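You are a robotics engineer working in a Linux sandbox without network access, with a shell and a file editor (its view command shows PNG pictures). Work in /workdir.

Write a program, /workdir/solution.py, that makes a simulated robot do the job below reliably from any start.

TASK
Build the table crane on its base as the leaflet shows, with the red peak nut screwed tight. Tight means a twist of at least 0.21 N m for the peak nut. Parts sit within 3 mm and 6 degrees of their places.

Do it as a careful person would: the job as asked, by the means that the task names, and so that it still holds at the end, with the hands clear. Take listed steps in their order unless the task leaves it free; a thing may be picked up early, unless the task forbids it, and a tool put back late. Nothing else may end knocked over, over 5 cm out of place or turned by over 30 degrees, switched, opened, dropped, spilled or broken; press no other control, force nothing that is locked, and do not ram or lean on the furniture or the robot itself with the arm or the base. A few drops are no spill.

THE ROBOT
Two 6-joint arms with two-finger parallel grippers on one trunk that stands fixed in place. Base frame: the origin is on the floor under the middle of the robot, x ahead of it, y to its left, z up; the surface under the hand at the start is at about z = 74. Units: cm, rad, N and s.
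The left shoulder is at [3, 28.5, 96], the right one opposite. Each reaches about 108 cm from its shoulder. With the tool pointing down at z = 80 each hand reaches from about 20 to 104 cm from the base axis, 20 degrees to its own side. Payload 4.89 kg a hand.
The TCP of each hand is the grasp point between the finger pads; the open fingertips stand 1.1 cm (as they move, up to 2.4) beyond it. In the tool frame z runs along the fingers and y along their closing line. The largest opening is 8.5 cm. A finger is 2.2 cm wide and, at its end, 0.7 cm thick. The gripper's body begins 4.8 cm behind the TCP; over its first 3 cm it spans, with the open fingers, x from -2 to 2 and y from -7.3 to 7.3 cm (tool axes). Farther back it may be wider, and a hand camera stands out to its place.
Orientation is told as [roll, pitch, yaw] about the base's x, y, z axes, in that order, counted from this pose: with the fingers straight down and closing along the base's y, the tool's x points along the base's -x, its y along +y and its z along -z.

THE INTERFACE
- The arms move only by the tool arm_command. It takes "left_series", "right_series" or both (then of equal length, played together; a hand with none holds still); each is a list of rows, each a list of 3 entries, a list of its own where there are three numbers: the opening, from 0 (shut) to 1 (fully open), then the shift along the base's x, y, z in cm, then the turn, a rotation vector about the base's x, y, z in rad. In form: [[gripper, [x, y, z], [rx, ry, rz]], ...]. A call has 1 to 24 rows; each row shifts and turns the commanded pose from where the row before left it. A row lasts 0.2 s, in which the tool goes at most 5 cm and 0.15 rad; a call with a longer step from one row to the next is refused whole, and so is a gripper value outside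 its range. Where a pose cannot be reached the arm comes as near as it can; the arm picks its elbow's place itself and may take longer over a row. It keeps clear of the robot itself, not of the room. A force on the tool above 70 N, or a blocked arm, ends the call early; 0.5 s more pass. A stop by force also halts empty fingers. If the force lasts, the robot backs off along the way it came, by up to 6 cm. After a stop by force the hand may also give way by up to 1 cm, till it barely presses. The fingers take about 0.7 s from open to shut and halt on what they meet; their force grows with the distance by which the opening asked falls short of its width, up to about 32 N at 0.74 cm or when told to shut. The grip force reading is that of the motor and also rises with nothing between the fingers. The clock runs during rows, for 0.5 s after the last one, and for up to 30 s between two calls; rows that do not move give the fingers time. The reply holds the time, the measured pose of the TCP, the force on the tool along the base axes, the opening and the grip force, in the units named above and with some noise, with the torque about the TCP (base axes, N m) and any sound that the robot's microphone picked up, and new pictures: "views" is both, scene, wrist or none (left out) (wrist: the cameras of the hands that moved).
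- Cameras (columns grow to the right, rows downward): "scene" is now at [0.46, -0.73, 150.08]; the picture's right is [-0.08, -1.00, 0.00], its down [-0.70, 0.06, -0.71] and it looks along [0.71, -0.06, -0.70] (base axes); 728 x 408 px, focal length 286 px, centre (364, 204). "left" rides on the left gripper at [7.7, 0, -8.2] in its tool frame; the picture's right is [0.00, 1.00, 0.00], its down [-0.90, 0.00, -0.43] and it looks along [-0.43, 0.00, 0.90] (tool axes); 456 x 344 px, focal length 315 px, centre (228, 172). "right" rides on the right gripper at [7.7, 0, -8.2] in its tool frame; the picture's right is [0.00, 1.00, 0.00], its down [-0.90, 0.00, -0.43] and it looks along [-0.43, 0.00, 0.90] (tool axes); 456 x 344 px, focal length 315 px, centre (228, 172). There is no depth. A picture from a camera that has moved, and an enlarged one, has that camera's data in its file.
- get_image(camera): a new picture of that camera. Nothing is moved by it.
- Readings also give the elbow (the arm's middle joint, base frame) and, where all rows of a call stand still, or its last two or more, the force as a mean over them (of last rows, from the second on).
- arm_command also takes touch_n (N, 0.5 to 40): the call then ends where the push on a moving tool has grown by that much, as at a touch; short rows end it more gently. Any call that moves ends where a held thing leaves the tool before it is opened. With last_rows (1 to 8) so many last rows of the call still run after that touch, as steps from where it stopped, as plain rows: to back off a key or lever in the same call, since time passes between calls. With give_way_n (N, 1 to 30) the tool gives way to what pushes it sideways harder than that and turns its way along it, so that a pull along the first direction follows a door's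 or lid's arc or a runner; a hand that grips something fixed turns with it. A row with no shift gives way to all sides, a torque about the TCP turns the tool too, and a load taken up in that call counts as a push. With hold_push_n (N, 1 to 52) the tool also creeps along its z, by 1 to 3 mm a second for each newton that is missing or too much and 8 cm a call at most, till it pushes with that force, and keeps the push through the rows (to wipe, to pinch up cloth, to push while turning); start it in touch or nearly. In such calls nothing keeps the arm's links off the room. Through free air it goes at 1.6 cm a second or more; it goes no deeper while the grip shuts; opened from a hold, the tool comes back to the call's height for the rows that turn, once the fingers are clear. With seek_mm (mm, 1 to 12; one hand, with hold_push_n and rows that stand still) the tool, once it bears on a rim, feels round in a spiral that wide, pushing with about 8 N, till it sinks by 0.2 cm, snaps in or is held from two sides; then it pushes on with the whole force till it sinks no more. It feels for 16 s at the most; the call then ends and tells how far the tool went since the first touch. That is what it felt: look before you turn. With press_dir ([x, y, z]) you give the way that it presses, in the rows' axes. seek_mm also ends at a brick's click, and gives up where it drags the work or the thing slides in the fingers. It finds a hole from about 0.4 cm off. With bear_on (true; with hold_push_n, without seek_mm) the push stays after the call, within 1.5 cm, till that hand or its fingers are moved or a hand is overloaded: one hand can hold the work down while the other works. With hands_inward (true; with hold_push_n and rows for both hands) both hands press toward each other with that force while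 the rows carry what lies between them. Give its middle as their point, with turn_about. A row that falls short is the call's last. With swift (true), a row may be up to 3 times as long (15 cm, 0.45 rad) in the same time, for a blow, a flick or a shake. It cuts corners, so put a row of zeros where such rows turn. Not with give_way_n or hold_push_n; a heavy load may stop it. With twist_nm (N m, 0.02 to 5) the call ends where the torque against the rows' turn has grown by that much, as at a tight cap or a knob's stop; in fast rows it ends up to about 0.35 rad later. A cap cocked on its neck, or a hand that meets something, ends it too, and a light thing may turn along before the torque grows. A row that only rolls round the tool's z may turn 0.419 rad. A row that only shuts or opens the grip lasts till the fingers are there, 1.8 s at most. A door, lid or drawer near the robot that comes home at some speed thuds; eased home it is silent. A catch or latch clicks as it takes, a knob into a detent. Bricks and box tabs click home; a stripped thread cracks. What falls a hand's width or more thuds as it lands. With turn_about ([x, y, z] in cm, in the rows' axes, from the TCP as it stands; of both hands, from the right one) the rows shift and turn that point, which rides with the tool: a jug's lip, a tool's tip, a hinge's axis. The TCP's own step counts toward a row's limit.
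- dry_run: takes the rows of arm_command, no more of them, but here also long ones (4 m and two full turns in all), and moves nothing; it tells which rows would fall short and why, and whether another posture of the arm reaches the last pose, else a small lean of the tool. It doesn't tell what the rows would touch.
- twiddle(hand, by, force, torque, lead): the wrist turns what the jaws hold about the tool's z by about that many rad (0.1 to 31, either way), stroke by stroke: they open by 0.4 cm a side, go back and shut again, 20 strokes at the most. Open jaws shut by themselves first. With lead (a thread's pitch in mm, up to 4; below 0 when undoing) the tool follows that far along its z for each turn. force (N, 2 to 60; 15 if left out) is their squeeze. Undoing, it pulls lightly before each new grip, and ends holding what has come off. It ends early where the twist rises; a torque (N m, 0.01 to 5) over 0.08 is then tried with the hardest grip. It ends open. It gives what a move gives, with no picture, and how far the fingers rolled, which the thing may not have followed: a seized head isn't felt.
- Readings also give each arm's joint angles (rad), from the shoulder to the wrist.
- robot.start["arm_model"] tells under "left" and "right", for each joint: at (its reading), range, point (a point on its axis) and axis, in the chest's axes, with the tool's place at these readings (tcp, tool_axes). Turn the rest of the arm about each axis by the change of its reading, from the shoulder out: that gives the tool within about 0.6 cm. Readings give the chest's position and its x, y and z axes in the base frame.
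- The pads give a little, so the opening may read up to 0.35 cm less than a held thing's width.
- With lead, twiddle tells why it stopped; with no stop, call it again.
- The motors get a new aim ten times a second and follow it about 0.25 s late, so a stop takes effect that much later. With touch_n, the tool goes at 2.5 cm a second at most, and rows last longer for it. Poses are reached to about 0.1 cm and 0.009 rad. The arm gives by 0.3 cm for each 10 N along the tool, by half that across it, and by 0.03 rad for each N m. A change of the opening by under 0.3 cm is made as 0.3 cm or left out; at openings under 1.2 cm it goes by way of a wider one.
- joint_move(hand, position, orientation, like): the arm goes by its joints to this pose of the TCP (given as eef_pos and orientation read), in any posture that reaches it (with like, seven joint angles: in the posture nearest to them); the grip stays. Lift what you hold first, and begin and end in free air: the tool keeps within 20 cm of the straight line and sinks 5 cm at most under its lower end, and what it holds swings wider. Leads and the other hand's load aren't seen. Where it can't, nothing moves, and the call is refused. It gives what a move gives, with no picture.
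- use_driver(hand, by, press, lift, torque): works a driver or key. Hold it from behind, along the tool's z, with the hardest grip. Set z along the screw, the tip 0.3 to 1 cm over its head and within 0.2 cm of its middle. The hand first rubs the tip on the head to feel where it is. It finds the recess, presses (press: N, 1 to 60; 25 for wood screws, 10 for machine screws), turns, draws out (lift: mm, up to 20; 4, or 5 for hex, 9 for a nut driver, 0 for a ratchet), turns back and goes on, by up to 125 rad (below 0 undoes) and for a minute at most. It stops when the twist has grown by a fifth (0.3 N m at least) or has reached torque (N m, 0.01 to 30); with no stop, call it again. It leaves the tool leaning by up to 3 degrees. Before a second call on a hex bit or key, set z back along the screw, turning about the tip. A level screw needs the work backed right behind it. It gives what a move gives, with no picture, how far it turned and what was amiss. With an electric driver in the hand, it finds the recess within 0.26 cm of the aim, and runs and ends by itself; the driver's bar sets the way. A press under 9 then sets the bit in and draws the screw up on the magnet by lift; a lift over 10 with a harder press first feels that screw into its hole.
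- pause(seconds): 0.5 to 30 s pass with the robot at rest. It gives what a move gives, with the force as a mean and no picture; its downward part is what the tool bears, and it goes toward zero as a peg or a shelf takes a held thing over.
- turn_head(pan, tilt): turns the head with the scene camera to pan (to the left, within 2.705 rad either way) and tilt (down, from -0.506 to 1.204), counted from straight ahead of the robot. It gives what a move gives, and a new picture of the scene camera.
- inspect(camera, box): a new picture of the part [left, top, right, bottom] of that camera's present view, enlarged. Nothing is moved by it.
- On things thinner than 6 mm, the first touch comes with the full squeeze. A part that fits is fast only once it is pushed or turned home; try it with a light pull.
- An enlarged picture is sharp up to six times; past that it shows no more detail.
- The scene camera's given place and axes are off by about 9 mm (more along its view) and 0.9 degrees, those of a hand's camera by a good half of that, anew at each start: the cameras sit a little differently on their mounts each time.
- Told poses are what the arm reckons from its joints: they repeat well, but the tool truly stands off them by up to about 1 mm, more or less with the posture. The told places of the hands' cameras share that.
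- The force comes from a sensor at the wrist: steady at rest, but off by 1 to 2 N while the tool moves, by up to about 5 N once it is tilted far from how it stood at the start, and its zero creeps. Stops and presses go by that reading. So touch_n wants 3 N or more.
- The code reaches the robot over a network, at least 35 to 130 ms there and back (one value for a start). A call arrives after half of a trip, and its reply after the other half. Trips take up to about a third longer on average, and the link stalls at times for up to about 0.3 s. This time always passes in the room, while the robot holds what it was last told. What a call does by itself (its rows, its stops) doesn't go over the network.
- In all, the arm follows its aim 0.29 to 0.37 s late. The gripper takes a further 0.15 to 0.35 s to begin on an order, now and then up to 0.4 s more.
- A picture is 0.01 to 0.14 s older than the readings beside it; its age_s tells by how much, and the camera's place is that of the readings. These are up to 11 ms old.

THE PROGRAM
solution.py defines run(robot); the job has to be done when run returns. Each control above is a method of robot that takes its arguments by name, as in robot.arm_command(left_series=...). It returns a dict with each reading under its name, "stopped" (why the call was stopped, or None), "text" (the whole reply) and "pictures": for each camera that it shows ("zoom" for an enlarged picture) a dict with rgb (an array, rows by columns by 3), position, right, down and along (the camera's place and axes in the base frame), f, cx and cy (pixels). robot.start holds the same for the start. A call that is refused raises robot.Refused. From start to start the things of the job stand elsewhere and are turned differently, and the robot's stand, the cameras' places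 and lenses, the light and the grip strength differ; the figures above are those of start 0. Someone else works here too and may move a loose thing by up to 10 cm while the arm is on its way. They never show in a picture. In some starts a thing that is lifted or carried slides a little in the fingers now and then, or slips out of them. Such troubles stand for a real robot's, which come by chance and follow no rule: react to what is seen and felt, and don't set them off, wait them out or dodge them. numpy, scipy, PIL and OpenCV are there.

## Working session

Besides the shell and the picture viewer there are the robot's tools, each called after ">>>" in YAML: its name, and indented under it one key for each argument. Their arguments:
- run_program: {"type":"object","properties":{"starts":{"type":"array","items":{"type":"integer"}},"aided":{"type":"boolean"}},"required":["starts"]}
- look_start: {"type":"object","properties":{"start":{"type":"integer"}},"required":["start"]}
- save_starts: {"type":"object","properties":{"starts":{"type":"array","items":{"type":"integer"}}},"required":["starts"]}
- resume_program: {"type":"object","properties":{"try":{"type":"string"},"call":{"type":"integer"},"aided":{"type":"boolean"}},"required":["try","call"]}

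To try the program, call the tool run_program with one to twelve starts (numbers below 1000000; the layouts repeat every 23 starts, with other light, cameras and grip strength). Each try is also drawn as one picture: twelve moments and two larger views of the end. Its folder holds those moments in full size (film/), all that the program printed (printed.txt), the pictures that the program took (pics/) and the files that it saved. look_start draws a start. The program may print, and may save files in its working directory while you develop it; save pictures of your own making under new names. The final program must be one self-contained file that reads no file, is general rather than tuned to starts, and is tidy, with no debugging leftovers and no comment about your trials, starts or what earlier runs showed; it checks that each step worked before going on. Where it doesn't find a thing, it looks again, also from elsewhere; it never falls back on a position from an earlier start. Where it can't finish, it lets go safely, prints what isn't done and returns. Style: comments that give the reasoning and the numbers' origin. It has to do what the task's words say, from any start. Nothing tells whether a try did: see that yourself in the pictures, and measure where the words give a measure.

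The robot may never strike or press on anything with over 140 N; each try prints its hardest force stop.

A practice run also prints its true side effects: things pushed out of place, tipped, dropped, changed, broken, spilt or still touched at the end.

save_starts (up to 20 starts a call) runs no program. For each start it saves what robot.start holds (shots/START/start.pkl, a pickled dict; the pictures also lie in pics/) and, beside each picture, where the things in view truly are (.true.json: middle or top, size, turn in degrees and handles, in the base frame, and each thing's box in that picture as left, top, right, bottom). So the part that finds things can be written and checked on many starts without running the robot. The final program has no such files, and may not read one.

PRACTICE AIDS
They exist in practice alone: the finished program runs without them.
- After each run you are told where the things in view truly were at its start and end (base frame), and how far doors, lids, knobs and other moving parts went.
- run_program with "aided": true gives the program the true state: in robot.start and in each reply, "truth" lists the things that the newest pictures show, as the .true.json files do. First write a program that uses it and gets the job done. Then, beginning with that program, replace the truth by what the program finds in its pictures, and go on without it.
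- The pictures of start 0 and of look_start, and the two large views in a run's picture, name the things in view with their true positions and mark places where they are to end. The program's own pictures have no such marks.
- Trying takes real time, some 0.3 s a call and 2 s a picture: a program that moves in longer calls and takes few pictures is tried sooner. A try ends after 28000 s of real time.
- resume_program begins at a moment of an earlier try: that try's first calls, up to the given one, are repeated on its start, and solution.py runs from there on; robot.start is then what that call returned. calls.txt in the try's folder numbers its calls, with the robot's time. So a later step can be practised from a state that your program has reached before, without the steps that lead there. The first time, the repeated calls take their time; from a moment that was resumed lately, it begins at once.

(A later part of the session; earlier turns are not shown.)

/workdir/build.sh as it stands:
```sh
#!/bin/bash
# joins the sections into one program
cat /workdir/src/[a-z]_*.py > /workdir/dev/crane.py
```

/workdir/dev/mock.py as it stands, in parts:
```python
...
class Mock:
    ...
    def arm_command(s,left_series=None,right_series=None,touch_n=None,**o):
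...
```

```bash
cd /workdir && sed -n 1770,1810p solution.py; sed -n 1895,1960p solution.py; sed -n 2560,2627p solution.py; head -12 runs/024_start40/calls.txt
```

```text
    if T is None:
        return 0, None
    return max([(score, T)] + [refined(T @ other) for other in shape.lookalikes[1:]], key=first)


def find_leaflet(sights, z):
    """The pose of the leaflet's foot, or None: the nearest straight edge of white that is far longer than any grey part."""
    paper = (vote(sights, 'paper', z) > .5).view(np.uint8)
    starts = CELLS[1:][paper[1:] > paper[:-1]]
    lines = []
    for angle in np.arange(-30, 31) * DEG:
        depth = starts @ [math.cos(angle), math.sin(angle)]
        lines += [starts[np.abs(depth - d) < .6] for d in np.unique((2 * depth).round()) / 2]
    lines = [points for points in lines if len(np.unique(points[:, 1])) > 44]
    if not lines:
        return None
    nearest = min(points[:, 0].mean() for points in lines)
    points = max((points for points in lines if points[:, 0].mean() < nearest + 1.5), key=len)
    slope, offset = np.polyfit(points[:, 1], points[:, 0], 1)
    y = np.percentile(points[:, 1], [5, 95]).mean()
    return pose([offset + slope * y - .25, y, z], turn(-math.atan(slope) * UP) @ turn([0, 16 * DEG, 0]))


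# ------------------------------------------------------- moving and watching

# Tool poses for a survey by the left hand, as (x, y, z, inward tilt); the right hand's are their mirror images.
# From 33 cm up each picture covers 55 x 40 cm of the table, and together they cover all that the hands reach.
SURVEY = [(64, 36, 34, 12 * DEG), (80, 36, 32, 0), (76, 6, 32, 0), (64, 6, 34, 12 * DEG)]


class Watcher:
    """Moves the hands, one at a time, and keeps the picture of the world up to date."""

    def __init__(self, world, hands):
        self.world, self.hands = world, hands
        self.active = hands[0]

    def go(self, hand, T, gap=None, lift=0.):
        """Moves a hand to T on a free way, which begins straight up by lift.  The other hand goes to its rest first."""
        for other in self.hands:
            if other is not hand and apart(other.tool, other.rest)[0] > 3:
        best, most = shifted(T, min(heights[0], LIFT) * UP), -1
        for rank, tool in enumerate(tools[:25]):
            held = [Thing(hand.holds.shape, tool @ inverse(hand.grip))] if hand.holds else []
            marks = Marks(Sight(View(hand, tool, gap), world.others(thing, hand.holds) + held), thing.shape, thing.pose)
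            hidden = held and world.blocks_view(tool[None], world.others(hand.holds))[0]
            # Edges count by their length and nearness to the point, and have to run both ways in the picture.
            weights = marks.lengths / (1 + (np.linalg.norm(apply(thing.pose, marks.points) - point, axis=1) / 5) ** 4)
            merit = min(np.linalg.eigvalsh(marks.normals.T * weights @ marks.normals)[0] / 90, 1) - .015 * rank - .5 * bool(hidden)
            if merit > most:
                best, most = tool, merit
            if most > .985 - .015 * rank:
                break
        return best

    def sights(self, views, *apart_from):
        return [Sight(view, self.world.others(*apart_from)) for view in views]

    def nearer_first(self, point):
        """The hands in the order in which they are asked to look at a point.  Changing hands takes time."""
        return sorted(self.hands, key=lambda hand: length(hand.arm.root - point) - 25 * (hand is self.active))

    def get_bearings(self, yaw):
        """Surveys the table with the hands turned by yaw, calibrates the cameras on the base and finds the parts."""
        world = self.world
        world.things = []
        views = [view for hand in self.hands for view in self.survey(hand, yaw)]
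        self.place_leaflet(views)
        for view in views[::-1]:
            self.locate('base', [view], GOOD + .1)
        if not world.all('base'):
            raise Trouble('the base is nowhere to be seen')
        base = world.all('base')[0]
        seen_at = {hand: self.calibrate(hand, base, views) for hand in self.hands[::-1]}
        one, other = seen_at.values()
        if apart(one, other)[0] > .45:
            raise Changed('the hands see the base at different places')
        # Each arm's told poses are off by about 1 mm; the mean of the two is taken as true.
        base.pose = pose((one + other)[:3, 3] / 2, one[:3, :3])
        world.table = base.pose[2, 3]
        for hand in self.hands:
            hand.offset = base.pose[:3, 3] - seen_at[hand][:3, 3]
            hand.tool = shifted(hand.tool, hand.offset)
        for view in views:
            view.tool = shifted(view.tool, view.hand.offset)
        # Only the stripe tells the front from the back, and a single view may have had it hidden.
        sights = self.sights(views, base)
        base.pose = max((base.pose, base.pose @ spin(math.pi)), key=lambda T: judge(base.shape, T, sights)[0])
        world.begin(base)
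        self.place_leaflet(views)
        for name in self.missing() + ['stand']:
            self.locate(name, views, GOOD + .1)
        # Parts are set down at least 9 cm from the table's edge.
        inner = (table_inset(self.sights(views), world.table) > 9) & (np.abs(CELLS - [70, 0]) < [21, 45]).all(2)
        world.spots = CELLS[::4, ::4][inner[::4, ::4]]

    def place_leaflet(self, views):
        world = self.world
        T = find_leaflet([Sight(view, []) for view in views], world.table)
        if T is not None:
            world.things = world.others(*world.all('leaflet')) + [Thing(world.kit['leaflet'], T)]

    def calibrate(self, hand, base, views):
        """Finds how a camera truly sits on its hand, from new views of the base.  Gives the base's pose as this hand sees it."""
        told, start, sights, poses = hand.mount, upright(base.pose), [], []
        near = np.linalg.norm(CELLS - base.middle[:2], axis=2) < 9

        above_nut = hand.tool[2, 3] - nut.pose[2, 3]
        # The thread takes about 38 rad.  The wrist drifts as it twiddles, so it is centred again every 9 rad.
        for _ in range(7):
            hand.straight(pose(nut.pose[:3, 3] + above_nut * UP, swing(hand.tool[:3, 2], -UP) @ hand.tool[:3, :3]), 4)
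            reply = hand.read(self.robot.twiddle(hand=hand.side, by=9., lead=PITCH_MM, torque=TORQUE))
            hand.opening = hand.gap / FULL_GAP
            views, seat_z = [hand.look()], seat(STEPS[NUT - 1], jib.pose)[2, 3]
            nut.pose = upright(nut.pose, max(nut.pose[2, 3] - reply['fingers rolled'] * PITCH_MM / 20 / math.pi, seat_z))
            if watcher.check_built(nut, watcher.sights(views, nut)) is False:
                world.crane = world.crane[:NUT]
                self.forget(nut)
                raise Changed('the nut is not on its stud')
            height = nut.pose[2, 3] - seat_z
            if 'torque' in (reply['stopped'] or ''):
                self.tight = height < SEATED
                if self.tight:
                    nut.pose = seat(STEPS[NUT - 1], jib.pose)
                    break
                # It binds above its seat, so it is eased by a quarter turn to let it settle.
                hand.read(self.robot.twiddle(hand=hand.side, by=-1.5))
        hand.straight(shifted(hand.tool, LIFT * UP))
        if not self.tight:
            raise Stuck('the nut does not get tight')

    def square_up(self):
        """Checks the crane and turns the jib back in line with the base.  Tightening twists the tower by the play of its joints."""
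        world, (base, jib) = self.world, (self.world.crane[0], self.world.crane[JIB])
        for last in (False, False, True):
            self.watcher.audit()
            twist = heading(inverse(base.pose) @ jib.pose)
            # 0.6 degrees are 2 mm at the jib's tip.
            if abs(twist) < .6 * DEG or last:
                return
            hand = self.reach_nut()
            hand.set_gap(0)
            # The twist limit is far under what would undo the nut.
            hand.straight(turned_about(hand.tool, jib.pose[:3, 3], turn(-twist * UP)), 8, twist_nm=.1)
            self.let_go(hand)
            hand.straight(shifted(hand.tool, LIFT * UP))
            deck = world.crane[JIB - 1]
            world.shift(deck, turned_about(deck.pose, jib.pose[:3, 3], turn(-twist * UP)))

    def withdraw(self):
        """Sets down what is in the fingers, at worst where the hand is, and takes the hands away from the table."""
        hand = self.watcher.active
        for last in (False, False, True):
            try:
                if hand.holds and last:
                    hand.straight(shifted(hand.tool, (self.world.table - hand.holds.bottom) * UP), 10, touch_n=3)
                    self.let_go(hand)
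                elif hand.holds:
                    self.put_down(hand, self.planner.way_down(hand))
                self.watcher.go(hand, hand.rest, lift=LIFT)
                return
            except self.mishaps as trouble:
                print('Drawing back: %s.' % trouble)


def run(robot):
    builder = Builder(robot)
    try:
        builder.build()
        print('The crane is built and its nut is tight.')
    except Trouble as trouble:
        left = [step.name for step in STEPS[max(len(builder.world.crane) - 1, 0):]]
        print('Gave up: %s. Not built in: %s. The nut is %s.'
              % (trouble, ', '.join(left) or 'nothing', 'tight' if builder.tight else 'not tight'))
    builder.withdraw()
1 3.5 s arm_command
2 5.8 s arm_command
3 5.9 s get_image
4 7.9 s arm_command
5 8.0 s get_image
6 10.6 s arm_command
7 10.6 s get_image
8 12.4 s arm_command
9 12.5 s get_image
10 15.8 s arm_command
11 18.4 s arm_command
12 18.4 s get_image
```

```bash
cd /workdir && cat > solution.py <<'E'
import numpy as np, cv2
def run(robot):
    s = robot.start
    L = np.array([45, 55, 108.]) - s['left_eef_pos']; R = np.array([45, -55, 108.]) - s['right_eef_pos']
    n = 12
    r = robot.arm_command(left_series=[[1, list(L / n), [0, 0, 0]]] * n, right_series=[[1, list(R / n), [0, 0, 0]]] * n)
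    r = robot.turn_head(pan=0., tilt=.6)
    rgb = np.asarray(r['pictures']['scene']['rgb'])
    print([t['name'] for t in (r.get('truth') or [])] if isinstance(r.get('truth'), list) else r.get('truth'))
    p = r['pictures']['scene']
    # the leaflet stands at about x = 110
    g = cv2.cvtColor(rgb, cv2.COLOR_RGB2GRAY)
    def px(P):
        d = np.array(P) - p['position']
        return p['cx'] + p['f'] * d @ p['right'] / (d @ p['along']), p['cy'] + p['f'] * d @ p['down'] / (d @ p['along'])
    e = cv2.blur(np.abs(cv2.Laplacian(g, cv2.CV_32F)), (61, 21))
    u0, v0 = px([112, 50, 92]); u1, v1 = px([112, -50, 92])
    v = int((v0 + v1) / 2)
    u = int(u0) + int(np.argmax(e[v, int(u0):int(u1)]))
    print(u, v)
    robot.inspect(camera='scene', box=[u - 70, v - 45, u + 70, v + 45])
    robot.inspect(camera='scene', box=[u - 60, v - 5, u + 60, v + 50])
E
```

```text
(no output)
```

>>> run_program:
  starts: [0,1,2,3]
  aided: true

```text
start 0: the program ran to its end; ended at 5 s after 4 calls; force stops 0; side effects: none; picture: runs/025_start0/film.png
truly, at the start (base frame, cm): crane base middle [71.7, -7.0, 75.9], turned -32.0 degrees; ballast slab middle [76.1, 21.4, 74.8], turned -87.0 degrees; ballast slab middle [91.1, 38.9, 74.8], turned -142.0 degrees; ballast slab middle [84.6, 10.0, 74.8], turned 160.0 degrees; ballast slab middle [79.3, 35.0, 74.8], turned -56.0 degrees; mast section middle [63.5, -26.7, 77.3], turned 41.0 degrees; mast section middle [72.3, -49.2, 77.3], turned 93.0 degrees; mast section middle [72.2, -37.6, 77.3], turned 93.0 degrees; slewing deck middle [93.6, -32.5, 76.7], turned 175.0 degrees; crane jib middle [95.3, -7.3, 75.1], turned -91.0 degrees; crane cab middle [85.0, -43.3, 75.5], turned -146.0 degrees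; counterweight middle [68.9, 37.3, 75.5], turned 163.0 degrees; counterweight middle [66.9, 9.3, 75.5], turned -44.0 degrees; crane winch middle [62.9, 19.5, 75.5], turned -180.0 degrees; hook block middle [87.4, -20.0, 74.9], turned -170.0 degrees; peak nut middle [81.5, -23.5, 75.3], turned 10.0 degrees
truly, at the end (base frame, cm): crane base middle [71.7, -7.0, 75.9], turned -32.0 degrees; ballast slab middle [76.1, 21.4, 74.8], turned -87.0 degrees; ballast slab middle [91.1, 38.9, 74.8], turned -142.0 degrees; ballast slab middle [84.6, 10.0, 74.8], turned 160.0 degrees; ballast slab middle [79.3, 35.0, 74.8], turned -56.0 degrees; mast section middle [63.5, -26.7, 77.3], turned 41.0 degrees; mast section middle [72.3, -49.2, 77.3], turned 93.0 degrees; mast section middle [72.2, -37.6, 77.3], turned 93.0 degrees; slewing deck middle [93.6, -32.5, 76.7], turned 175.0 degrees; crane jib middle [95.3, -7.3, 75.1], turned -91.0 degrees; crane cab middle [85.0, -43.3, 75.5], turned -146.0 degrees; counterweight middle [68.9, 37.3, 75.5], turned 163.0 degrees; counterweight middle [66.9, 9.3, 75.5], turned -44.0 degrees; crane winch middle [62.9, 19.5, 75.5], turned -180.0 degrees; hook block middle [87.4, -20.0, 74.9], turned -170.0 degrees; peak nut middle [81.5, -23.5, 75.3], turned 10.0 degrees
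['crane base', 'ballast slab', 'ballast slab', 'ballast slab', 'ballast slab', 'mast section', 'mast section', 'mast section', 'slewing deck', 'crane jib', 'crane cab', 'counterweight', 'counterweight', 'crane winch', 'hook block', 'peak nut']
392 173

start 1: the program ran to its end; ended at 4 s after 4 calls; force stops 0; side effects: none; picture: runs/025_start1/film.png
truly, at the start (base frame, cm): crane base middle [82.5, -6.6, 75.9], turned -79.0 degrees; ballast slab middle [73.8, 12.8, 74.8], turned -109.0 degrees; ballast slab middle [64.0, 34.2, 74.8], turned -38.0 degrees; ballast slab middle [67.2, -19.8, 74.8], turned 77.0 degrees; ballast slab middle [63.9, 21.6, 74.8], turned 157.0 degrees; mast section middle [65.8, -33.4, 77.3], turned 51.0 degrees; mast section middle [87.6, -47.7, 77.3], turned 172.0 degrees; mast section middle [75.9, -46.2, 77.3], turned -88.0 degrees; slewing deck middle [63.2, -3.9, 76.7], turned 156.0 degrees; crane jib middle [96.8, -8.1, 75.1], turned 94.0 degrees; crane cab middle [87.5, -30.5, 75.5], turned -102.0 degrees; counterweight middle [86.0, 16.3, 75.5], turned -92.0 degrees; counterweight middle [88.7, 6.1, 75.5], turned 165.0 degrees; crane winch middle [79.8, 20.2, 75.5], turned 71.0 degrees; hook block middle [88.7, -23.9, 74.9], turned -127.0 degrees; peak nut middle [76.8, -29.3, 75.3], turned 114.0 degrees
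truly, at the end (base frame, cm): crane base middle [82.5, -6.6, 75.9], turned -79.0 degrees; ballast slab middle [73.8, 12.8, 74.8], turned -109.0 degrees; ballast slab middle [64.0, 34.2, 74.8], turned -38.0 degrees; ballast slab middle [67.2, -19.8, 74.8], turned 77.0 degrees; ballast slab middle [63.9, 21.6, 74.8], turned 157.0 degrees; mast section middle [65.8, -33.4, 77.3], turned 51.0 degrees; mast section middle [87.6, -47.7, 77.3], turned 172.0 degrees; mast section middle [75.9, -46.2, 77.3], turned -88.0 degrees; slewing deck middle [63.2, -3.9, 76.7], turned 156.0 degrees; crane jib middle [96.8, -8.1, 75.1], turned 94.0 degrees; crane cab middle [87.5, -30.5, 75.5], turned -102.0 degrees; counterweight middle [86.0, 16.3, 75.5], turned -92.0 degrees; counterweight middle [88.7, 6.1, 75.5], turned 165.0 degrees; crane winch middle [79.8, 20.2, 75.5], turned 71.0 degrees; hook block middle [88.7, -23.9, 74.9], turned -127.0 degrees; peak nut middle [76.8, -29.3, 75.3], turned 114.0 degrees
['crane base', 'ballast slab', 'ballast slab', 'ballast slab', 'ballast slab', 'mast section', 'mast section', 'mast section', 'slewing deck', 'crane jib', 'crane cab', 'counterweight', 'counterweight', 'crane winch', 'hook block', 'peak nut']
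398 170

start 2: the program ran to its end; ended at 4 s after 4 calls; force stops 0; side effects: none; picture: runs/025_start2/film.png
truly, at the start (base frame, cm): crane base middle [81.1, -1.2, 75.9], turned -82.0 degrees; ballast slab middle [83.3, 14.9, 74.8], turned 164.0 degrees; ballast slab middle [80.9, 28.6, 74.8], turned 4.0 degrees; ballast slab middle [63.8, -13.0, 74.8], turned -26.0 degrees; ballast slab middle [67.1, -2.7, 74.8], turned 66.0 degrees; mast section middle [78.4, -36.7, 77.3], turned 9.0 degrees; mast section middle [67.6, -26.8, 77.3], turned 164.0 degrees; mast section middle [76.6, -29.2, 77.3], turned 31.0 degrees; slewing deck middle [82.0, -16.5, 76.7], turned 9.0 degrees; crane jib middle [92.8, -7.4, 75.1], turned -92.0 degrees; crane cab middle [87.1, -25.3, 75.5], turned -66.0 degrees; counterweight middle [93.7, 16.8, 75.5], turned -78.0 degrees; counterweight middle [100.0, 16.2, 75.5], turned -132.0 degrees; crane winch middle [74.4, 15.4, 75.5], turned 63.0 degrees; hook block middle [91.6, -41.2, 74.9], turned 170.0 degrees; peak nut middle [65.9, -36.0, 75.3], turned -36.0 degrees
truly, at the end (base frame, cm): crane base middle [81.1, -1.2, 75.9], turned -82.0 degrees; ballast slab middle [83.3, 14.9, 74.8], turned 164.0 degrees; ballast slab middle [80.9, 28.6, 74.8], turned 4.0 degrees; ballast slab middle [63.8, -13.0, 74.8], turned -26.0 degrees; ballast slab middle [67.1, -2.7, 74.8], turned 66.0 degrees; mast section middle [78.4, -36.7, 77.3], turned 9.0 degrees; mast section middle [67.6, -26.8, 77.3], turned 164.0 degrees; mast section middle [76.6, -29.2, 77.3], turned 31.0 degrees; slewing deck middle [82.0, -16.5, 76.7], turned 9.0 degrees; crane jib middle [92.8, -7.4, 75.1], turned -92.0 degrees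; crane cab middle [87.1, -25.3, 75.5], turned -66.0 degrees; counterweight middle [93.7, 16.8, 75.5], turned -78.0 degrees; counterweight middle [100.0, 16.2, 75.5], turned -132.0 degrees; crane winch middle [74.4, 15.4, 75.5], turned 63.0 degrees; hook block middle [91.6, -41.2, 74.9], turned 170.0 degrees; peak nut middle [65.9, -36.0, 75.3], turned -36.0 degrees
['crane base', 'ballast slab', 'ballast slab', 'ballast slab', 'ballast slab', 'mast section', 'mast section', 'mast section', 'slewing deck', 'crane jib', 'crane cab', 'counterweight', 'counterweight', 'crane winch', 'hook block', 'peak nut']
393 173

start 3: the program ran to its end; ended at 4 s after 4 calls; force stops 0; side effects: none; picture: runs/025_start3/film.png
truly, at the start (base frame, cm): crane base middle [82.6, -3.9, 75.9], turned -83.0 degrees; ballast slab middle [64.8, 30.0, 74.8], turned -73.0 degrees; ballast slab middle [65.0, 21.8, 74.8], turned -86.0 degrees; ballast slab middle [80.0, 27.5, 74.8], turned 68.0 degrees; ballast slab middle [74.1, 12.3, 74.8], turned 173.0 degrees; mast section middle [84.1, -40.3, 77.3], turned -36.0 degrees; mast section middle [93.5, -19.0, 77.3], turned 95.0 degrees; mast section middle [74.4, -39.4, 77.3], turned -142.0 degrees; slewing deck middle [71.1, -24.3, 76.7], turned 141.0 degrees; crane jib middle [98.3, 10.4, 75.1], turned 91.0 degrees; crane cab middle [85.9, -19.1, 75.5], turned 130.0 degrees; counterweight middle [94.9, 32.9, 75.5], turned 131.0 degrees; counterweight middle [83.0, 12.6, 75.5], turned -44.0 degrees; crane winch middle [89.4, 28.1, 75.5], turned 40.0 degrees; hook block middle [68.0, 2.3, 74.9], turned -2.0 degrees; peak nut middle [66.7, -36.6, 75.3], turned 25.0 degrees
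truly, at the end (base frame, cm): crane base middle [82.6, -3.9, 75.9], turned -83.0 degrees; ballast slab middle [64.8, 30.0, 74.8], turned -73.0 degrees; ballast slab middle [65.0, 21.8, 74.8], turned -86.0 degrees; ballast slab middle [80.0, 27.5, 74.8], turned 68.0 degrees; ballast slab middle [74.1, 12.3, 74.8], turned 173.0 degrees; mast section middle [84.1, -40.3, 77.3], turned -36.0 degrees; mast section middle [93.5, -19.0, 77.3], turned 95.0 degrees; mast section middle [74.4, -39.4, 77.3], turned -142.0 degrees; slewing deck middle [71.1, -24.3, 76.7], turned 141.0 degrees; crane jib middle [98.3, 10.4, 75.1], turned 91.0 degrees; crane cab middle [85.9, -19.1, 75.5], turned 130.0 degrees; counterweight middle [94.9, 32.9, 75.5], turned 131.0 degrees; counterweight middle [83.0, 12.6, 75.5], turned -44.0 degrees; crane winch middle [89.4, 28.1, 75.5], turned 40.0 degrees; hook block middle [68.0, 2.3, 74.9], turned -2.0 degrees; peak nut middle [66.7, -36.6, 75.3], turned 25.0 degrees
['crane base', 'ballast slab', 'ballast slab', 'ballast slab', 'ballast slab', 'mast section', 'mast section', 'mast section', 'slewing deck', 'crane jib', 'crane cab', 'counterweight', 'counterweight', 'crane winch', 'hook block', 'peak nut']
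371 172
```

```bash
cd /workdir && cp solution.py dev/leaf_probe.py && cp keep/solution_023.py solution.py && ls runs/025_start0/pics && python - <<'E'
import cv2, numpy as np, glob
ims=[cv2.imread(sorted(glob.glob(f'runs/025_start{s}/pics/*zoom.png'))[0]) for s in range(4)]
print([i.shape for i in ims])
cv2.imwrite('pics/o.png', np.vstack([np.hstack(ims[:2]),np.hstack(ims[2:])]))
E
```

```text
000_left.json
000_left.png
000_right.json
000_right.png
000_scene.json
000_scene.png
002_scene.json
002_scene.png
003_zoom.json
003_zoom.png
004_zoom.json
004_zoom.png
[(408, 728, 3), (408, 728, 3), (408, 728, 3), (408, 728, 3)]
```

View /workdir/pics/o.png

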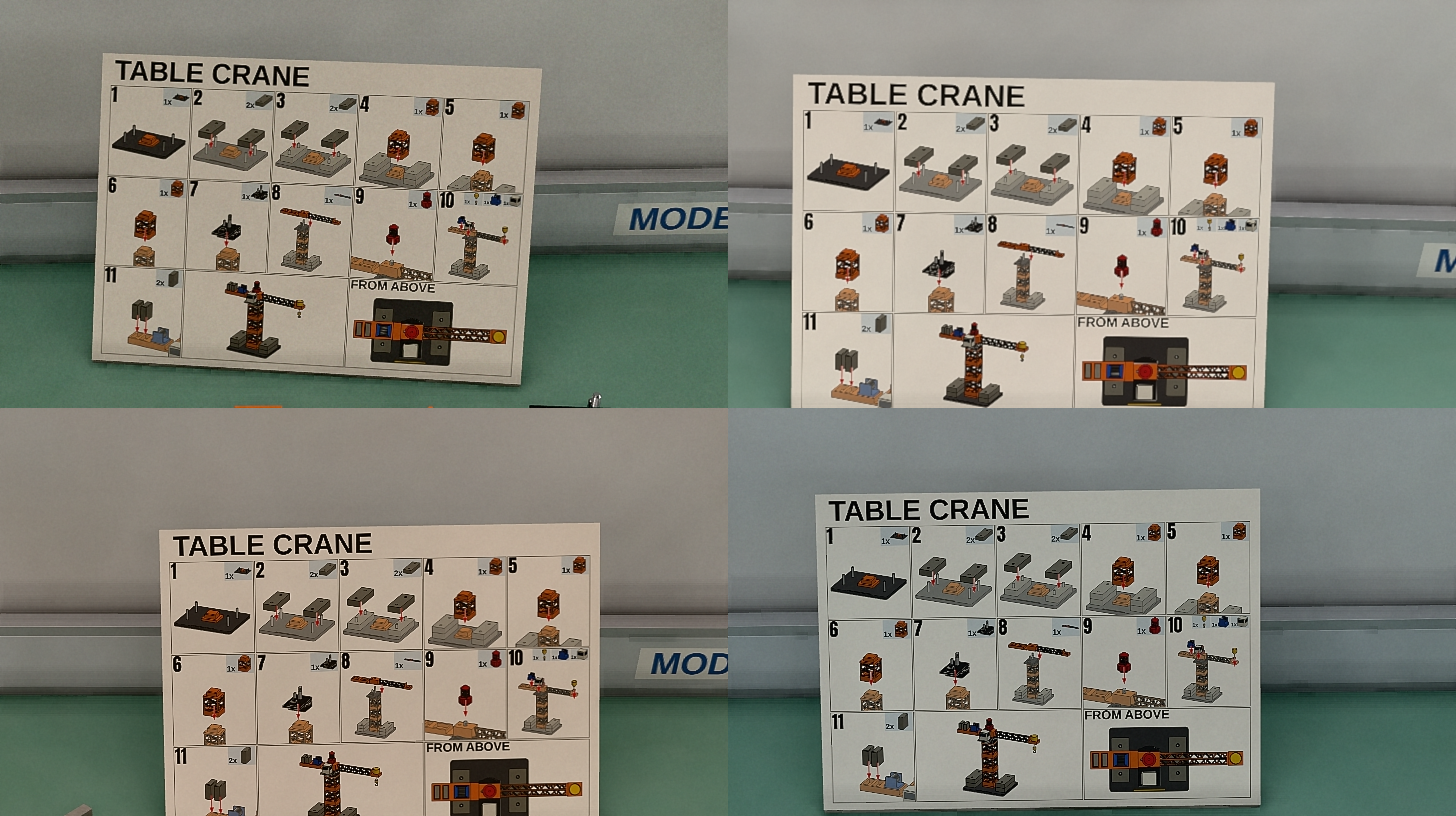

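```bash
cd /workdir && ./build.sh && python dev/strip.py /tmp/chk.py && cmp /tmp/chk.py keep/solution_023.py && echo "sources match" ; cat dev/stub.py; cp dev/stub.py solution.py
```

```text
2627 lines; longest 148 ; over 130: 27
sources match
import sys; sys.path.insert(0,'/workdir/dev')
import harness
def run(robot): harness.run(robot,limit=1800)
```

>>> run_program:
  starts: [46,48,49,50,51,52,53]
  aided: true

```text
start 46: the program ran to its end; ended at 866 s after 344 calls; force stops 0; side effects: none; picture: runs/026_start46/film.png
truly, at the start (base frame, cm): crane base middle [71.7, -7.0, 75.9], turned -32.0 degrees; ballast slab middle [76.1, 21.4, 74.8], turned -87.0 degrees; ballast slab middle [91.1, 38.9, 74.8], turned -142.0 degrees; ballast slab middle [84.6, 10.0, 74.8], turned 160.0 degrees; ballast slab middle [79.3, 35.0, 74.8], turned -56.0 degrees; mast section middle [63.5, -26.7, 77.3], turned 41.0 degrees; mast section middle [72.3, -49.2, 77.3], turned 93.0 degrees; mast section middle [72.2, -37.6, 77.3], turned 93.0 degrees; slewing deck middle [93.6, -32.5, 76.7], turned 175.0 degrees; crane jib middle [95.3, -7.3, 75.1], turned -91.0 degrees; crane cab middle [85.0, -43.3, 75.5], turned -146.0 degrees; counterweight middle [68.9, 37.3, 75.5], turned 163.0 degrees; counterweight middle [66.9, 9.3, 75.5], turned -44.0 degrees; crane winch middle [62.9, 19.5, 75.5], turned -180.0 degrees; hook block middle [87.4, -20.0, 74.9], turned -170.0 degrees; peak nut middle [81.5, -23.5, 75.3], turned 10.0 degrees
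truly, at the end (base frame, cm): crane base middle [71.7, -7.0, 75.9], turned -32.0 degrees; ballast slab middle [76.6, -10.1, 75.8], turned -32.0 degrees; ballast slab middle [76.6, -10.1, 77.4], turned -32.0 degrees; ballast slab middle [66.8, -3.8, 77.4], turned 148.0 degrees; ballast slab middle [66.8, -3.9, 75.8], turned -32.0 degrees; mast section middle [71.7, -7.0, 78.9], turned 57.0 degrees; mast section middle [71.7, -7.0, 89.7], turned 147.0 degrees; mast section middle [71.7, -7.0, 84.3], turned 146.0 degrees; slewing deck middle [71.0, -8.2, 94.5], turned -32.0 degrees; crane jib middle [74.8, -8.9, 95.2], turned -32.0 degrees; crane cab middle [69.6, -10.3, 95.6], turned -32.0 degrees; counterweight middle [64.1, -2.3, 96.0], turned 148.0 degrees; counterweight middle [62.6, -1.2, 96.0], turned -32.0 degrees; crane winch middle [66.9, -4.0, 96.0], turned 148.0 degrees; hook block middle [86.5, -16.3, 93.4], turned 68.0 degrees; peak nut middle [71.7, -7.0, 98.5], turned 107.0 degrees
343 860s The crane is built and its nut is tight.
calls 344 t 866.0 cpu 109 real 1564 MB 382

start 48: the program ran to its end; ended at 1102 s after 453 calls; force stops 0; side effects: none; picture: runs/026_start48/film.png
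truly, at the start (base frame, cm): crane base middle [81.1, -1.2, 75.9], turned -82.0 degrees; ballast slab middle [83.3, 14.9, 74.8], turned 164.0 degrees; ballast slab middle [80.9, 28.6, 74.8], turned 4.0 degrees; ballast slab middle [63.8, -13.0, 74.8], turned -26.0 degrees; ballast slab middle [67.1, -2.7, 74.8], turned 66.0 degrees; mast section middle [78.4, -36.7, 77.3], turned 9.0 degrees; mast section middle [67.6, -26.8, 77.3], turned 164.0 degrees; mast section middle [76.6, -29.2, 77.3], turned 31.0 degrees; slewing deck middle [82.0, -16.4, 76.7], turned 9.0 degrees; crane jib middle [92.8, -7.4, 75.1], turned -92.0 degrees; crane cab middle [87.1, -25.3, 75.5], turned -66.0 degrees; counterweight middle [93.7, 16.8, 75.5], turned -78.0 degrees; counterweight middle [100.0, 16.2, 75.5], turned -132.0 degrees; crane winch middle [74.4, 15.4, 75.5], turned 63.0 degrees; hook block middle [91.7, -41.1, 74.9], turned 170.0 degrees; peak nut middle [65.9, -35.9, 75.3], turned -36.0 degrees
truly, at the end (base frame, cm): crane base middle [81.1, -1.2, 75.9], turned -82.0 degrees; ballast slab middle [81.9, -6.9, 77.4], turned 99.0 degrees; ballast slab middle [80.2, 4.5, 77.4], turned 98.0 degrees; ballast slab middle [80.3, 4.5, 75.8], turned -82.0 degrees; ballast slab middle [81.9, -6.9, 75.8], turned 98.0 degrees; mast section middle [81.0, -1.2, 89.7], turned 8.0 degrees; mast section middle [81.1, -1.2, 78.9], turned -173.0 degrees; mast section middle [81.0, -1.2, 84.3], turned 7.0 degrees; slewing deck middle [79.7, -1.4, 94.5], turned -81.0 degrees; crane jib middle [81.5, -4.7, 95.2], turned -82.0 degrees; crane cab middle [77.2, -1.8, 95.6], turned -81.0 degrees; counterweight middle [79.7, 7.7, 96.0], turned -82.0 degrees; counterweight middle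 [79.5, 9.5, 96.0], turned -82.0 degrees; crane winch middle [80.3, 4.4, 96.0], turned -82.0 degrees; hook block middle [83.5, -18.5, 93.4], turned -175.0 degrees; peak nut middle [81.0, -1.2, 98.5], turned -90.0 degrees
94 217s Step 5: the mast is no longer where it was.
144 319s Step 8: the deck has left the fingers.
177 409s Step 8: the deck has left the fingers.
249 568s Step 10: the nut has left the fingers.
452 1097s The crane is built and its nut is tight.
calls 453 t 1102.2 cpu 153 real 2026 MB 493

start 49: the program ran to its end; ended at 964 s after 379 calls; force stops 0; side effects: none; picture: runs/026_start49/film.png
truly, at the start (base frame, cm): crane base middle [82.6, -3.9, 75.9], turned -83.0 degrees; ballast slab middle [64.8, 30.0, 74.8], turned -73.0 degrees; ballast slab middle [65.1, 21.8, 74.8], turned -86.0 degrees; ballast slab middle [80.0, 27.5, 74.8], turned 68.0 degrees; ballast slab middle [74.1, 12.3, 74.8], turned 173.0 degrees; mast section middle [84.1, -40.3, 77.3], turned -36.0 degrees; mast section middle [93.5, -19.0, 77.3], turned 95.0 degrees; mast section middle [74.4, -39.5, 77.3], turned -142.0 degrees; slewing deck middle [71.1, -24.3, 76.7], turned 141.0 degrees; crane jib middle [98.3, 10.4, 75.1], turned 91.0 degrees; crane cab middle [85.9, -19.2, 75.5], turned 130.0 degrees; counterweight middle [94.9, 32.9, 75.5], turned 131.0 degrees; counterweight middle [83.0, 12.6, 75.5], turned -44.0 degrees; crane winch middle [89.4, 28.1, 75.5], turned 40.0 degrees; hook block middle [68.0, 2.3, 74.9], turned -2.0 degrees; peak nut middle [66.7, -36.7, 75.3], turned 25.0 degrees
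truly, at the end (base frame, cm): crane base middle [82.6, -3.9, 75.9], turned -83.0 degrees; ballast slab middle [81.9, 1.8, 75.8], turned -83.0 degrees; ballast slab middle [83.3, -9.7, 75.8], turned -83.0 degrees; ballast slab middle [81.9, 1.8, 77.4], turned 97.0 degrees; ballast slab middle [83.3, -9.7, 77.4], turned 97.0 degrees; mast section middle [82.6, -3.9, 78.9], turned 6.0 degrees; mast section middle [82.6, -3.9, 89.7], turned 98.0 degrees; mast section middle [82.6, -3.9, 84.3], turned -83.0 degrees; slewing deck middle [81.3, -4.1, 94.5], turned -82.0 degrees; crane jib middle [83.0, -7.5, 95.2], turned -84.0 degrees; crane cab middle [78.8, -4.4, 95.6], turned 98.0 degrees; counterweight middle [81.5, 5.0, 96.0], turned 96.0 degrees; counterweight middle [81.4, 6.8, 96.0], turned -84.0 degrees; crane winch middle [81.9, 1.8, 96.0], turned -83.0 degrees; hook block middle [84.6, -21.3, 93.4], turned -161.0 degrees; peak nut middle [82.6, -3.9, 98.5], turned 0.0 degrees
378 958s The crane is built and its nut is tight.
calls 379 t 963.5 cpu 115 real 1678 MB 403

start 50: the program ran to its end; ended at 956 s after 372 calls; force stops 0; side effects: none; picture: runs/026_start50/film.png
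truly, at the start (base frame, cm): crane base middle [77.2, -6.7, 75.9], turned -28.0 degrees; ballast slab middle [71.7, 21.5, 74.8], turned -111.0 degrees; ballast slab middle [67.5, 37.4, 74.8], turned 25.0 degrees; ballast slab middle [83.1, 15.2, 74.8], turned -163.0 degrees; ballast slab middle [80.1, 32.9, 74.8], turned 172.0 degrees; mast section middle [62.4, -5.4, 77.3], turned -78.0 degrees; mast section middle [61.8, -18.6, 77.3], turned -110.0 degrees; mast section middle [66.3, -37.7, 77.3], turned 123.0 degrees; slewing deck middle [76.2, -26.0, 76.7], turned 167.0 degrees; crane jib middle [94.6, 0.8, 75.1], turned -103.0 degrees; crane cab middle [89.8, -19.5, 75.5], turned -75.0 degrees; counterweight middle [75.9, 7.5, 75.5], turned -18.0 degrees; counterweight middle [72.0, 9.6, 75.5], turned 44.0 degrees; crane winch middle [61.9, 11.6, 75.5], turned 21.0 degrees; hook block middle [67.5, -20.7, 74.9], turned -1.0 degrees; peak nut middle [84.2, -39.1, 75.3], turned -174.0 degrees
truly, at the end (base frame, cm): crane base middle [77.2, -6.7, 75.9], turned -28.0 degrees; ballast slab middle [82.3, -9.4, 75.8], turned -28.0 degrees; ballast slab middle [82.3, -9.4, 77.4], turned 152.0 degrees; ballast slab middle [72.1, -3.9, 75.8], turned -28.0 degrees; ballast slab middle [72.1, -3.9, 77.4], turned 152.0 degrees; mast section middle [77.2, -6.7, 84.3], turned -119.0 degrees; mast section middle [77.2, -6.7, 78.9], turned -119.0 degrees; mast section middle [77.2, -6.7, 89.7], turned 61.0 degrees; slewing deck middle [76.5, -7.9, 94.5], turned -28.0 degrees; crane jib middle [80.3, -8.4, 95.2], turned -29.0 degrees; crane cab middle [75.3, -10.2, 95.6], turned -29.0 degrees; counterweight middle [69.3, -2.4, 96.0], turned -28.0 degrees; counterweight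 middle [67.7, -1.6, 96.0], turned -29.0 degrees; crane winch middle [72.2, -4.0, 96.0], turned -28.0 degrees; hook block middle [92.5, -15.1, 93.4], turned 72.0 degrees; peak nut middle [77.2, -6.7, 98.5], turned -85.0 degrees
68 170s Step 2: the slab has left the fingers.
169 401s Step 8: the deck has left the fingers.
371 950s The crane is built and its nut is tight.
calls 372 t 955.5 cpu 125 real 1752 MB 414

start 51: the program ran to its end; ended at 827 s after 336 calls; force stops 0; side effects: none; picture: runs/026_start51/film.png
truly, at the start (base frame, cm): crane base middle [65.9, -2.3, 75.9], turned -88.0 degrees; ballast slab middle [67.6, 15.8, 74.8], turned 169.0 degrees; ballast slab middle [79.3, 15.0, 74.8], turned 85.0 degrees; ballast slab middle [68.4, 41.6, 74.8], turned 59.0 degrees; ballast slab middle [77.4, 25.1, 74.8], turned -168.0 degrees; mast section middle [66.1, -39.0, 77.3], turned 97.0 degrees; mast section middle [93.6, -26.1, 77.3], turned 110.0 degrees; slewing deck middle [92.8, -12.4, 76.7], turned -157.0 degrees; crane jib middle [93.9, 18.7, 75.1], turned 86.0 degrees; crane cab middle [78.0, -8.7, 75.5], turned -50.0 degrees; counterweight middle [65.9, 26.3, 75.5], turned -154.0 degrees; counterweight middle [101.1, 38.2, 75.5], turned 29.0 degrees; crane winch middle [59.6, 43.1, 75.5], turned -136.0 degrees; hook block middle [83.4, -18.8, 74.9], turned 82.0 degrees; peak nut middle [81.5, 1.2, 75.3], turned 44.0 degrees
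truly, at the end (base frame, cm): crane base middle [65.9, -2.3, 75.9], turned -88.0 degrees; ballast slab middle [66.1, -8.1, 77.4], turned 92.0 degrees; ballast slab middle [66.1, -8.1, 75.8], turned 92.0 degrees; ballast slab middle [65.7, 3.4, 75.8], turned 92.0 degrees; ballast slab middle [65.7, 3.4, 77.4], turned -88.0 degrees; mast section middle [65.9, -2.3, 78.9], turned 91.0 degrees; mast section middle [65.8, -2.3, 89.7], turned 91.0 degrees; mast section middle [65.9, -2.3, 84.3], turned 90.0 degrees; slewing deck middle [64.5, -2.3, 94.5], turned -89.0 degrees; crane jib middle [66.0, -5.9, 95.2], turned -89.0 degrees; crane cab middle [62.0, -2.4, 95.6], turned -89.0 degrees; counterweight middle [65.7, 6.7, 96.0], turned 91.0 degrees; counterweight middle [65.6, 8.5, 96.0], turned -89.0 degrees; crane winch middle [65.8, 3.4, 96.0], turned 91.0 degrees; hook block middle [66.2, -19.8, 93.4], turned -167.0 degrees; peak nut middle [65.9, -2.3, 98.5], turned 40.0 degrees
335 821s The crane is built and its nut is tight.
calls 336 t 826.9 cpu 102 real 1464 MB 382

start 52: the program ran to its end; ended at 922 s after 391 calls; force stops 0; side effects: none; picture: runs/026_start52/film.png
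truly, at the start (base frame, cm): crane base middle [73.3, 3.8, 75.9], turned -180.0 degrees; ballast slab middle [66.6, 45.0, 74.8], turned -157.0 degrees; ballast slab middle [77.7, 34.4, 74.8], turned 7.0 degrees; ballast slab middle [81.7, 18.4, 74.8], turned -61.0 degrees; ballast slab middle [100.4, 30.6, 74.8], turned 97.0 degrees; mast section middle [78.0, -37.2, 77.3], turned -60.0 degrees; mast section middle [67.8, -8.7, 77.3], turned 171.0 degrees; mast section middle [98.0, -30.9, 77.3], turned 86.0 degrees; slewing deck middle [76.1, -26.2, 76.7], turned 110.0 degrees; crane jib middle [92.3, -0.5, 75.1], turned -91.0 degrees; crane cab middle [63.7, -35.8, 75.5], turned 3.0 degrees; counterweight middle [87.3, 26.7, 75.5], turned -50.0 degrees; counterweight middle [62.8, 25.3, 75.5], turned -120.0 degrees; crane winch middle [90.5, 20.6, 75.5], turned 121.0 degrees; hook block middle [76.3, -15.0, 74.9], turned -154.0 degrees; peak nut middle [86.0, 3.5, 75.3], turned 83.0 degrees
truly, at the end (base frame, cm): crane base middle [73.3, 3.8, 75.9], turned -180.0 degrees; ballast slab middle [79.2, 3.8, 75.8], turned -180.0 degrees; ballast slab middle [67.6, 3.7, 77.4], turned 1.0 degrees; ballast slab middle [67.6, 3.8, 75.8], turned -179.0 degrees; ballast slab middle [79.2, 3.8, 77.4], turned 0.0 degrees; mast section middle [73.4, 3.8, 84.3], turned -89.0 degrees; mast section middle [73.4, 3.8, 78.9], turned -179.0 degrees; mast section middle [73.4, 3.9, 89.7], turned 93.0 degrees; slewing deck middle [73.3, 5.2, 94.5], turned -176.0 degrees; crane jib middle [69.8, 3.9, 95.2], turned -179.0 degrees; crane cab middle [73.1, 7.7, 95.6], turned 3.0 degrees; counterweight middle [84.2, 4.0, 96.0], turned 1.0 degrees; counterweight middle [82.3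, 4.0, 96.0], turned 1.0 degrees; crane winch middle [79.1, 3.9, 96.0], turned -179.0 degrees; hook block middle [55.9, 3.7, 93.4], turned 80.0 degrees; peak nut middle [73.4, 3.9, 98.5], turned -70.0 degrees
166 353s Step 10: the nut has left the fingers.
340 832s Step 15: it is not clear how the counterweight sits in the fingers.
390 917s The crane is built and its nut is tight.
calls 391 t 922.2 cpu 119 real 1657 MB 518

start 53: the program ran to its end; ended at 873 s after 341 calls; force stops 0; side effects: none; picture: runs/026_start53/film.png
truly, at the start (base frame, cm): crane base middle [78.5, -7.5, 75.9], turned -90.0 degrees; ballast slab middle [65.2, -2.8, 74.8], turned -38.0 degrees; ballast slab middle [79.9, 9.0, 74.8], turned -137.0 degrees; ballast slab middle [82.8, 23.8, 74.8], turned 102.0 degrees; ballast slab middle [68.4, 8.4, 74.8], turned -19.0 degrees; mast section middle [63.6, -47.8, 77.3], turned -106.0 degrees; mast section middle [92.2, -38.9, 77.3], turned 99.0 degrees; mast section middle [84.7, -22.1, 77.3], turned -37.0 degrees; slewing deck middle [67.7, -28.6, 76.7], turned 86.0 degrees; crane jib middle [93.0, -5.9, 75.1], turned 94.0 degrees; crane cab middle [78.8, -53.3, 75.5], turned -105.0 degrees; counterweight middle [76.1, 30.3, 75.5], turned 24.0 degrees; counterweight middle [94.0, 16.5, 75.5], turned -79.0 degrees; crane winch middle [85.0, 30.8, 75.5], turned -141.0 degrees; hook block middle [68.6, -12.1, 74.9], turned -41.0 degrees; peak nut middle [67.5, -20.7, 75.3], turned -146.0 degrees
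truly, at the end (base frame, cm): crane base middle [78.5, -7.5, 75.9], turned -90.0 degrees; ballast slab middle [78.5, -13.3, 75.8], turned -90.0 degrees; ballast slab middle [78.5, -1.7, 77.4], turned -90.0 degrees; ballast slab middle [78.5, -1.8, 75.8], turned 90.0 degrees; ballast slab middle [78.5, -13.3, 77.4], turned -90.0 degrees; mast section middle [78.5, -7.5, 78.9], turned -91.0 degrees; mast section middle [78.5, -7.5, 84.3], turned 90.0 degrees; mast section middle [78.5, -7.5, 89.7], turned 1.0 degrees; slewing deck middle [77.1, -7.6, 94.5], turned -90.0 degrees; crane jib middle [78.5, -11.1, 95.2], turned -90.0 degrees; crane cab middle [74.6, -7.6, 95.6], turned -90.0 degrees; counterweight middle [78.5, 1.4, 96.0], turned -90.0 degrees; counterweight middle [78.5, 3.2, 96.0], turned 90.0 degrees; crane winch middle [78.5, -1.9, 96.0], turned 90.0 degrees; hook block middle [78.4, -25.0, 93.4], turned -158.0 degrees; peak nut middle [78.5, -7.5, 98.5], turned -155.0 degrees
340 867s The crane is built and its nut is tight.
calls 341 t 872.7 cpu 102 real 1570 MB 383
```

```bash
cd /workdir && cat dev/final_err.py; for r in 020 022 026; do python dev/final_err.py $r; done
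```

```text
"""Development only: true end errors against the base's frame."""
from vt import *
import glob,os
def last_truth(run):
    T={}
    for name,k,r,tag in rec.load(run)[-60:]:
        if name=='get_image' and r.get('truth'):
            for x in r['truth']: T[x.get('id',x['name']+str(np.round(x['centre'][:3],0)))]=x
    return list(T.values())
if __name__=='__main__':
  for d in sorted(sum((glob.glob('/workdir/runs/%s*'%a) for a in sys.argv[1:]),[])):
    run=d.split('/')[-1]+'/'
    L=[r['truth'] for name,k,r,tag in rec.load(run) if name=='get_image' and r.get('truth')][-2:]
    X=L[0]+L[1]
    if 'show' in os.environ: print(X[0])
    b=[x for x in X if x['name']=='crane base'][-1]
    B=shifted(spin(b['yaw']*DEG if 'yaw' in b else b['turn']*DEG),np.r_[b['centre'][:2],0])
    out=[]
    for nm,at in(('hook block',(17.5,0)),('crane cab',(0,-3.9)),('peak nut',(0,0)),('crane winch',(-5.7,0)),('crane jib',(3.6,0))):
        c=[x for x in X if x['name']==nm]
        if c: out.append('%s %s'%(nm.split()[-1],(apply(inverse(B),np.array([c[-1]['centre']]))[0,:2]-at).round(2)))
    j=[x for x in X if x['name']=='crane jib'][-1]
    print(run,*out,'twist %.1f'%((j.get('yaw',j.get('turn'))-b.get('yaw',b.get('turn'))+180)%360-180),'tilt',j['tilt'])
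020_start12/ block [ 0.   -0.42] cab [ 0.09 -0.11] nut [ 0.09 -0.2 ] winch [ 0.09 -0.11] jib [ 0.09 -0.19] twist -1.0 tilt 0
020_start14/ block [-0.09 -0.09] cab [-0.07  0.1 ] nut [-0.1 -0. ] winch [-0.01  0.1 ] jib [-0.1   0.02] twist -1.0 tilt 0
020_start15/ block [ 0.03 -0.04] cab [-0.08 -0.02] nut [0. 0.] winch [ 0.06 -0.01] jib [ 0.02 -0.04] twist 0.0 tilt 0
020_start16/ block [ 0.03 -0.04] cab [ 0.02 -0.03] nut [0. 0.] winch [-0.06 -0.1 ] jib [-0.08 -0.03] twist 0.0 tilt 0
020_start7/ block [0.1 0.1] cab [-0.1 -0. ] nut [0. 0.] winch [0.1 0.1] jib [-0.   0.1] twist 0.0 tilt 0
020_start9/ block [-0.11  0.12] cab [ 0.04 -0.08] nut [-0.03 -0.1 ] winch [ 0.01 -0.14] jib [-0.06 -0.04] twist 1.0 tilt 0
022_start17/ block [0.  0.1] cab [ 0. -0.] nut [ 0.  -0.1] winch [-0.1 -0.1] jib [-0.  0.] twist 0.0 tilt 0
022_start23/ block [ 0.12 -0.08] cab [-0.03 -0.01] nut [0. 0.] winch [-0.01  0.09] jib [0.04 0.03] twist 0.0 tilt 0
022_start26/ block [ 0.   -0.23] cab [0.03 0.07] nut [0.01 0.1 ] winch [0.07 0.09] jib [ 0.02 -0.04] twist -1.0 tilt 0
022_start27/ block [0.08 0.17] cab [0.01 0.05] nut [-0.05  0.09] winch [0.02 0.04] jib [-0.02  0.09] twist 0.0 tilt 0
022_start33/ block [-0.13  0.09] cab [ 0.06 -0.02] nut [-0.1   0.01] winch [-0.02 -0.  ] jib [-0.09 -0.01] twist 0.0 tilt 0
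022_start41/ block [ 0.05 -0.23] cab [-0.04 -0.01] nut [0. 0.] winch [-0.02 -0.  ] jib [ 0.   -0.11] twist -1.0 tilt 0
022_start42/ block [-0.09  0.11] cab [-0.07  0.1 ] nut [-0.   0.1] winch [-0.01  0.1 ] jib [-0.1   0.12] twist 0.0 tilt 0
026_start46/ block [-0.02 -0.04] cab [-0.03 -0.01] nut [0. 0.] winch [0.04 0.  ] jib [0.04 0.03] twist 0.0 tilt 0
026_start48/ block [-0.03 -0.03] cab [ 0.05 -0.05] nut [-0.01 -0.1 ] winch [ 0.04 -0.01] jib [-0.08 -0.09] twist 0.0 tilt 0
026_start49/ block [ 0.01 -0.14] cab [0.03 0.07] nut [0. 0.] winch [-0.04 -0.  ] jib [ 0.02 -0.04] twist -1.0 tilt 0
026_start50/ block [-0.05 -0.23] cab [-0.03 -0.08] nut [0. 0.] winch [0.02 0.04] jib [-0.06 -0.05] twist -1.0 tilt 0
026_start51/ block [-0.   -0.31] cab [-0.04 -0.  ] nut [0. 0.] winch [-0.   0.1] jib [ 0.   -0.03] twist -1.0 tilt 0
026_start52/ block [-0.1  0.1] cab [ 0.2 -0. ] nut [-0.1 -0.1] winch [-0.1 -0.1] jib [-0.1 -0.1] twist 1.0 tilt 0
026_start53/ block [ 0.  -0.1] cab [ 0.1 -0. ] nut [0. 0.] winch [0.1 0. ] jib [-0.  0.] twist 0.0 tilt 0
```

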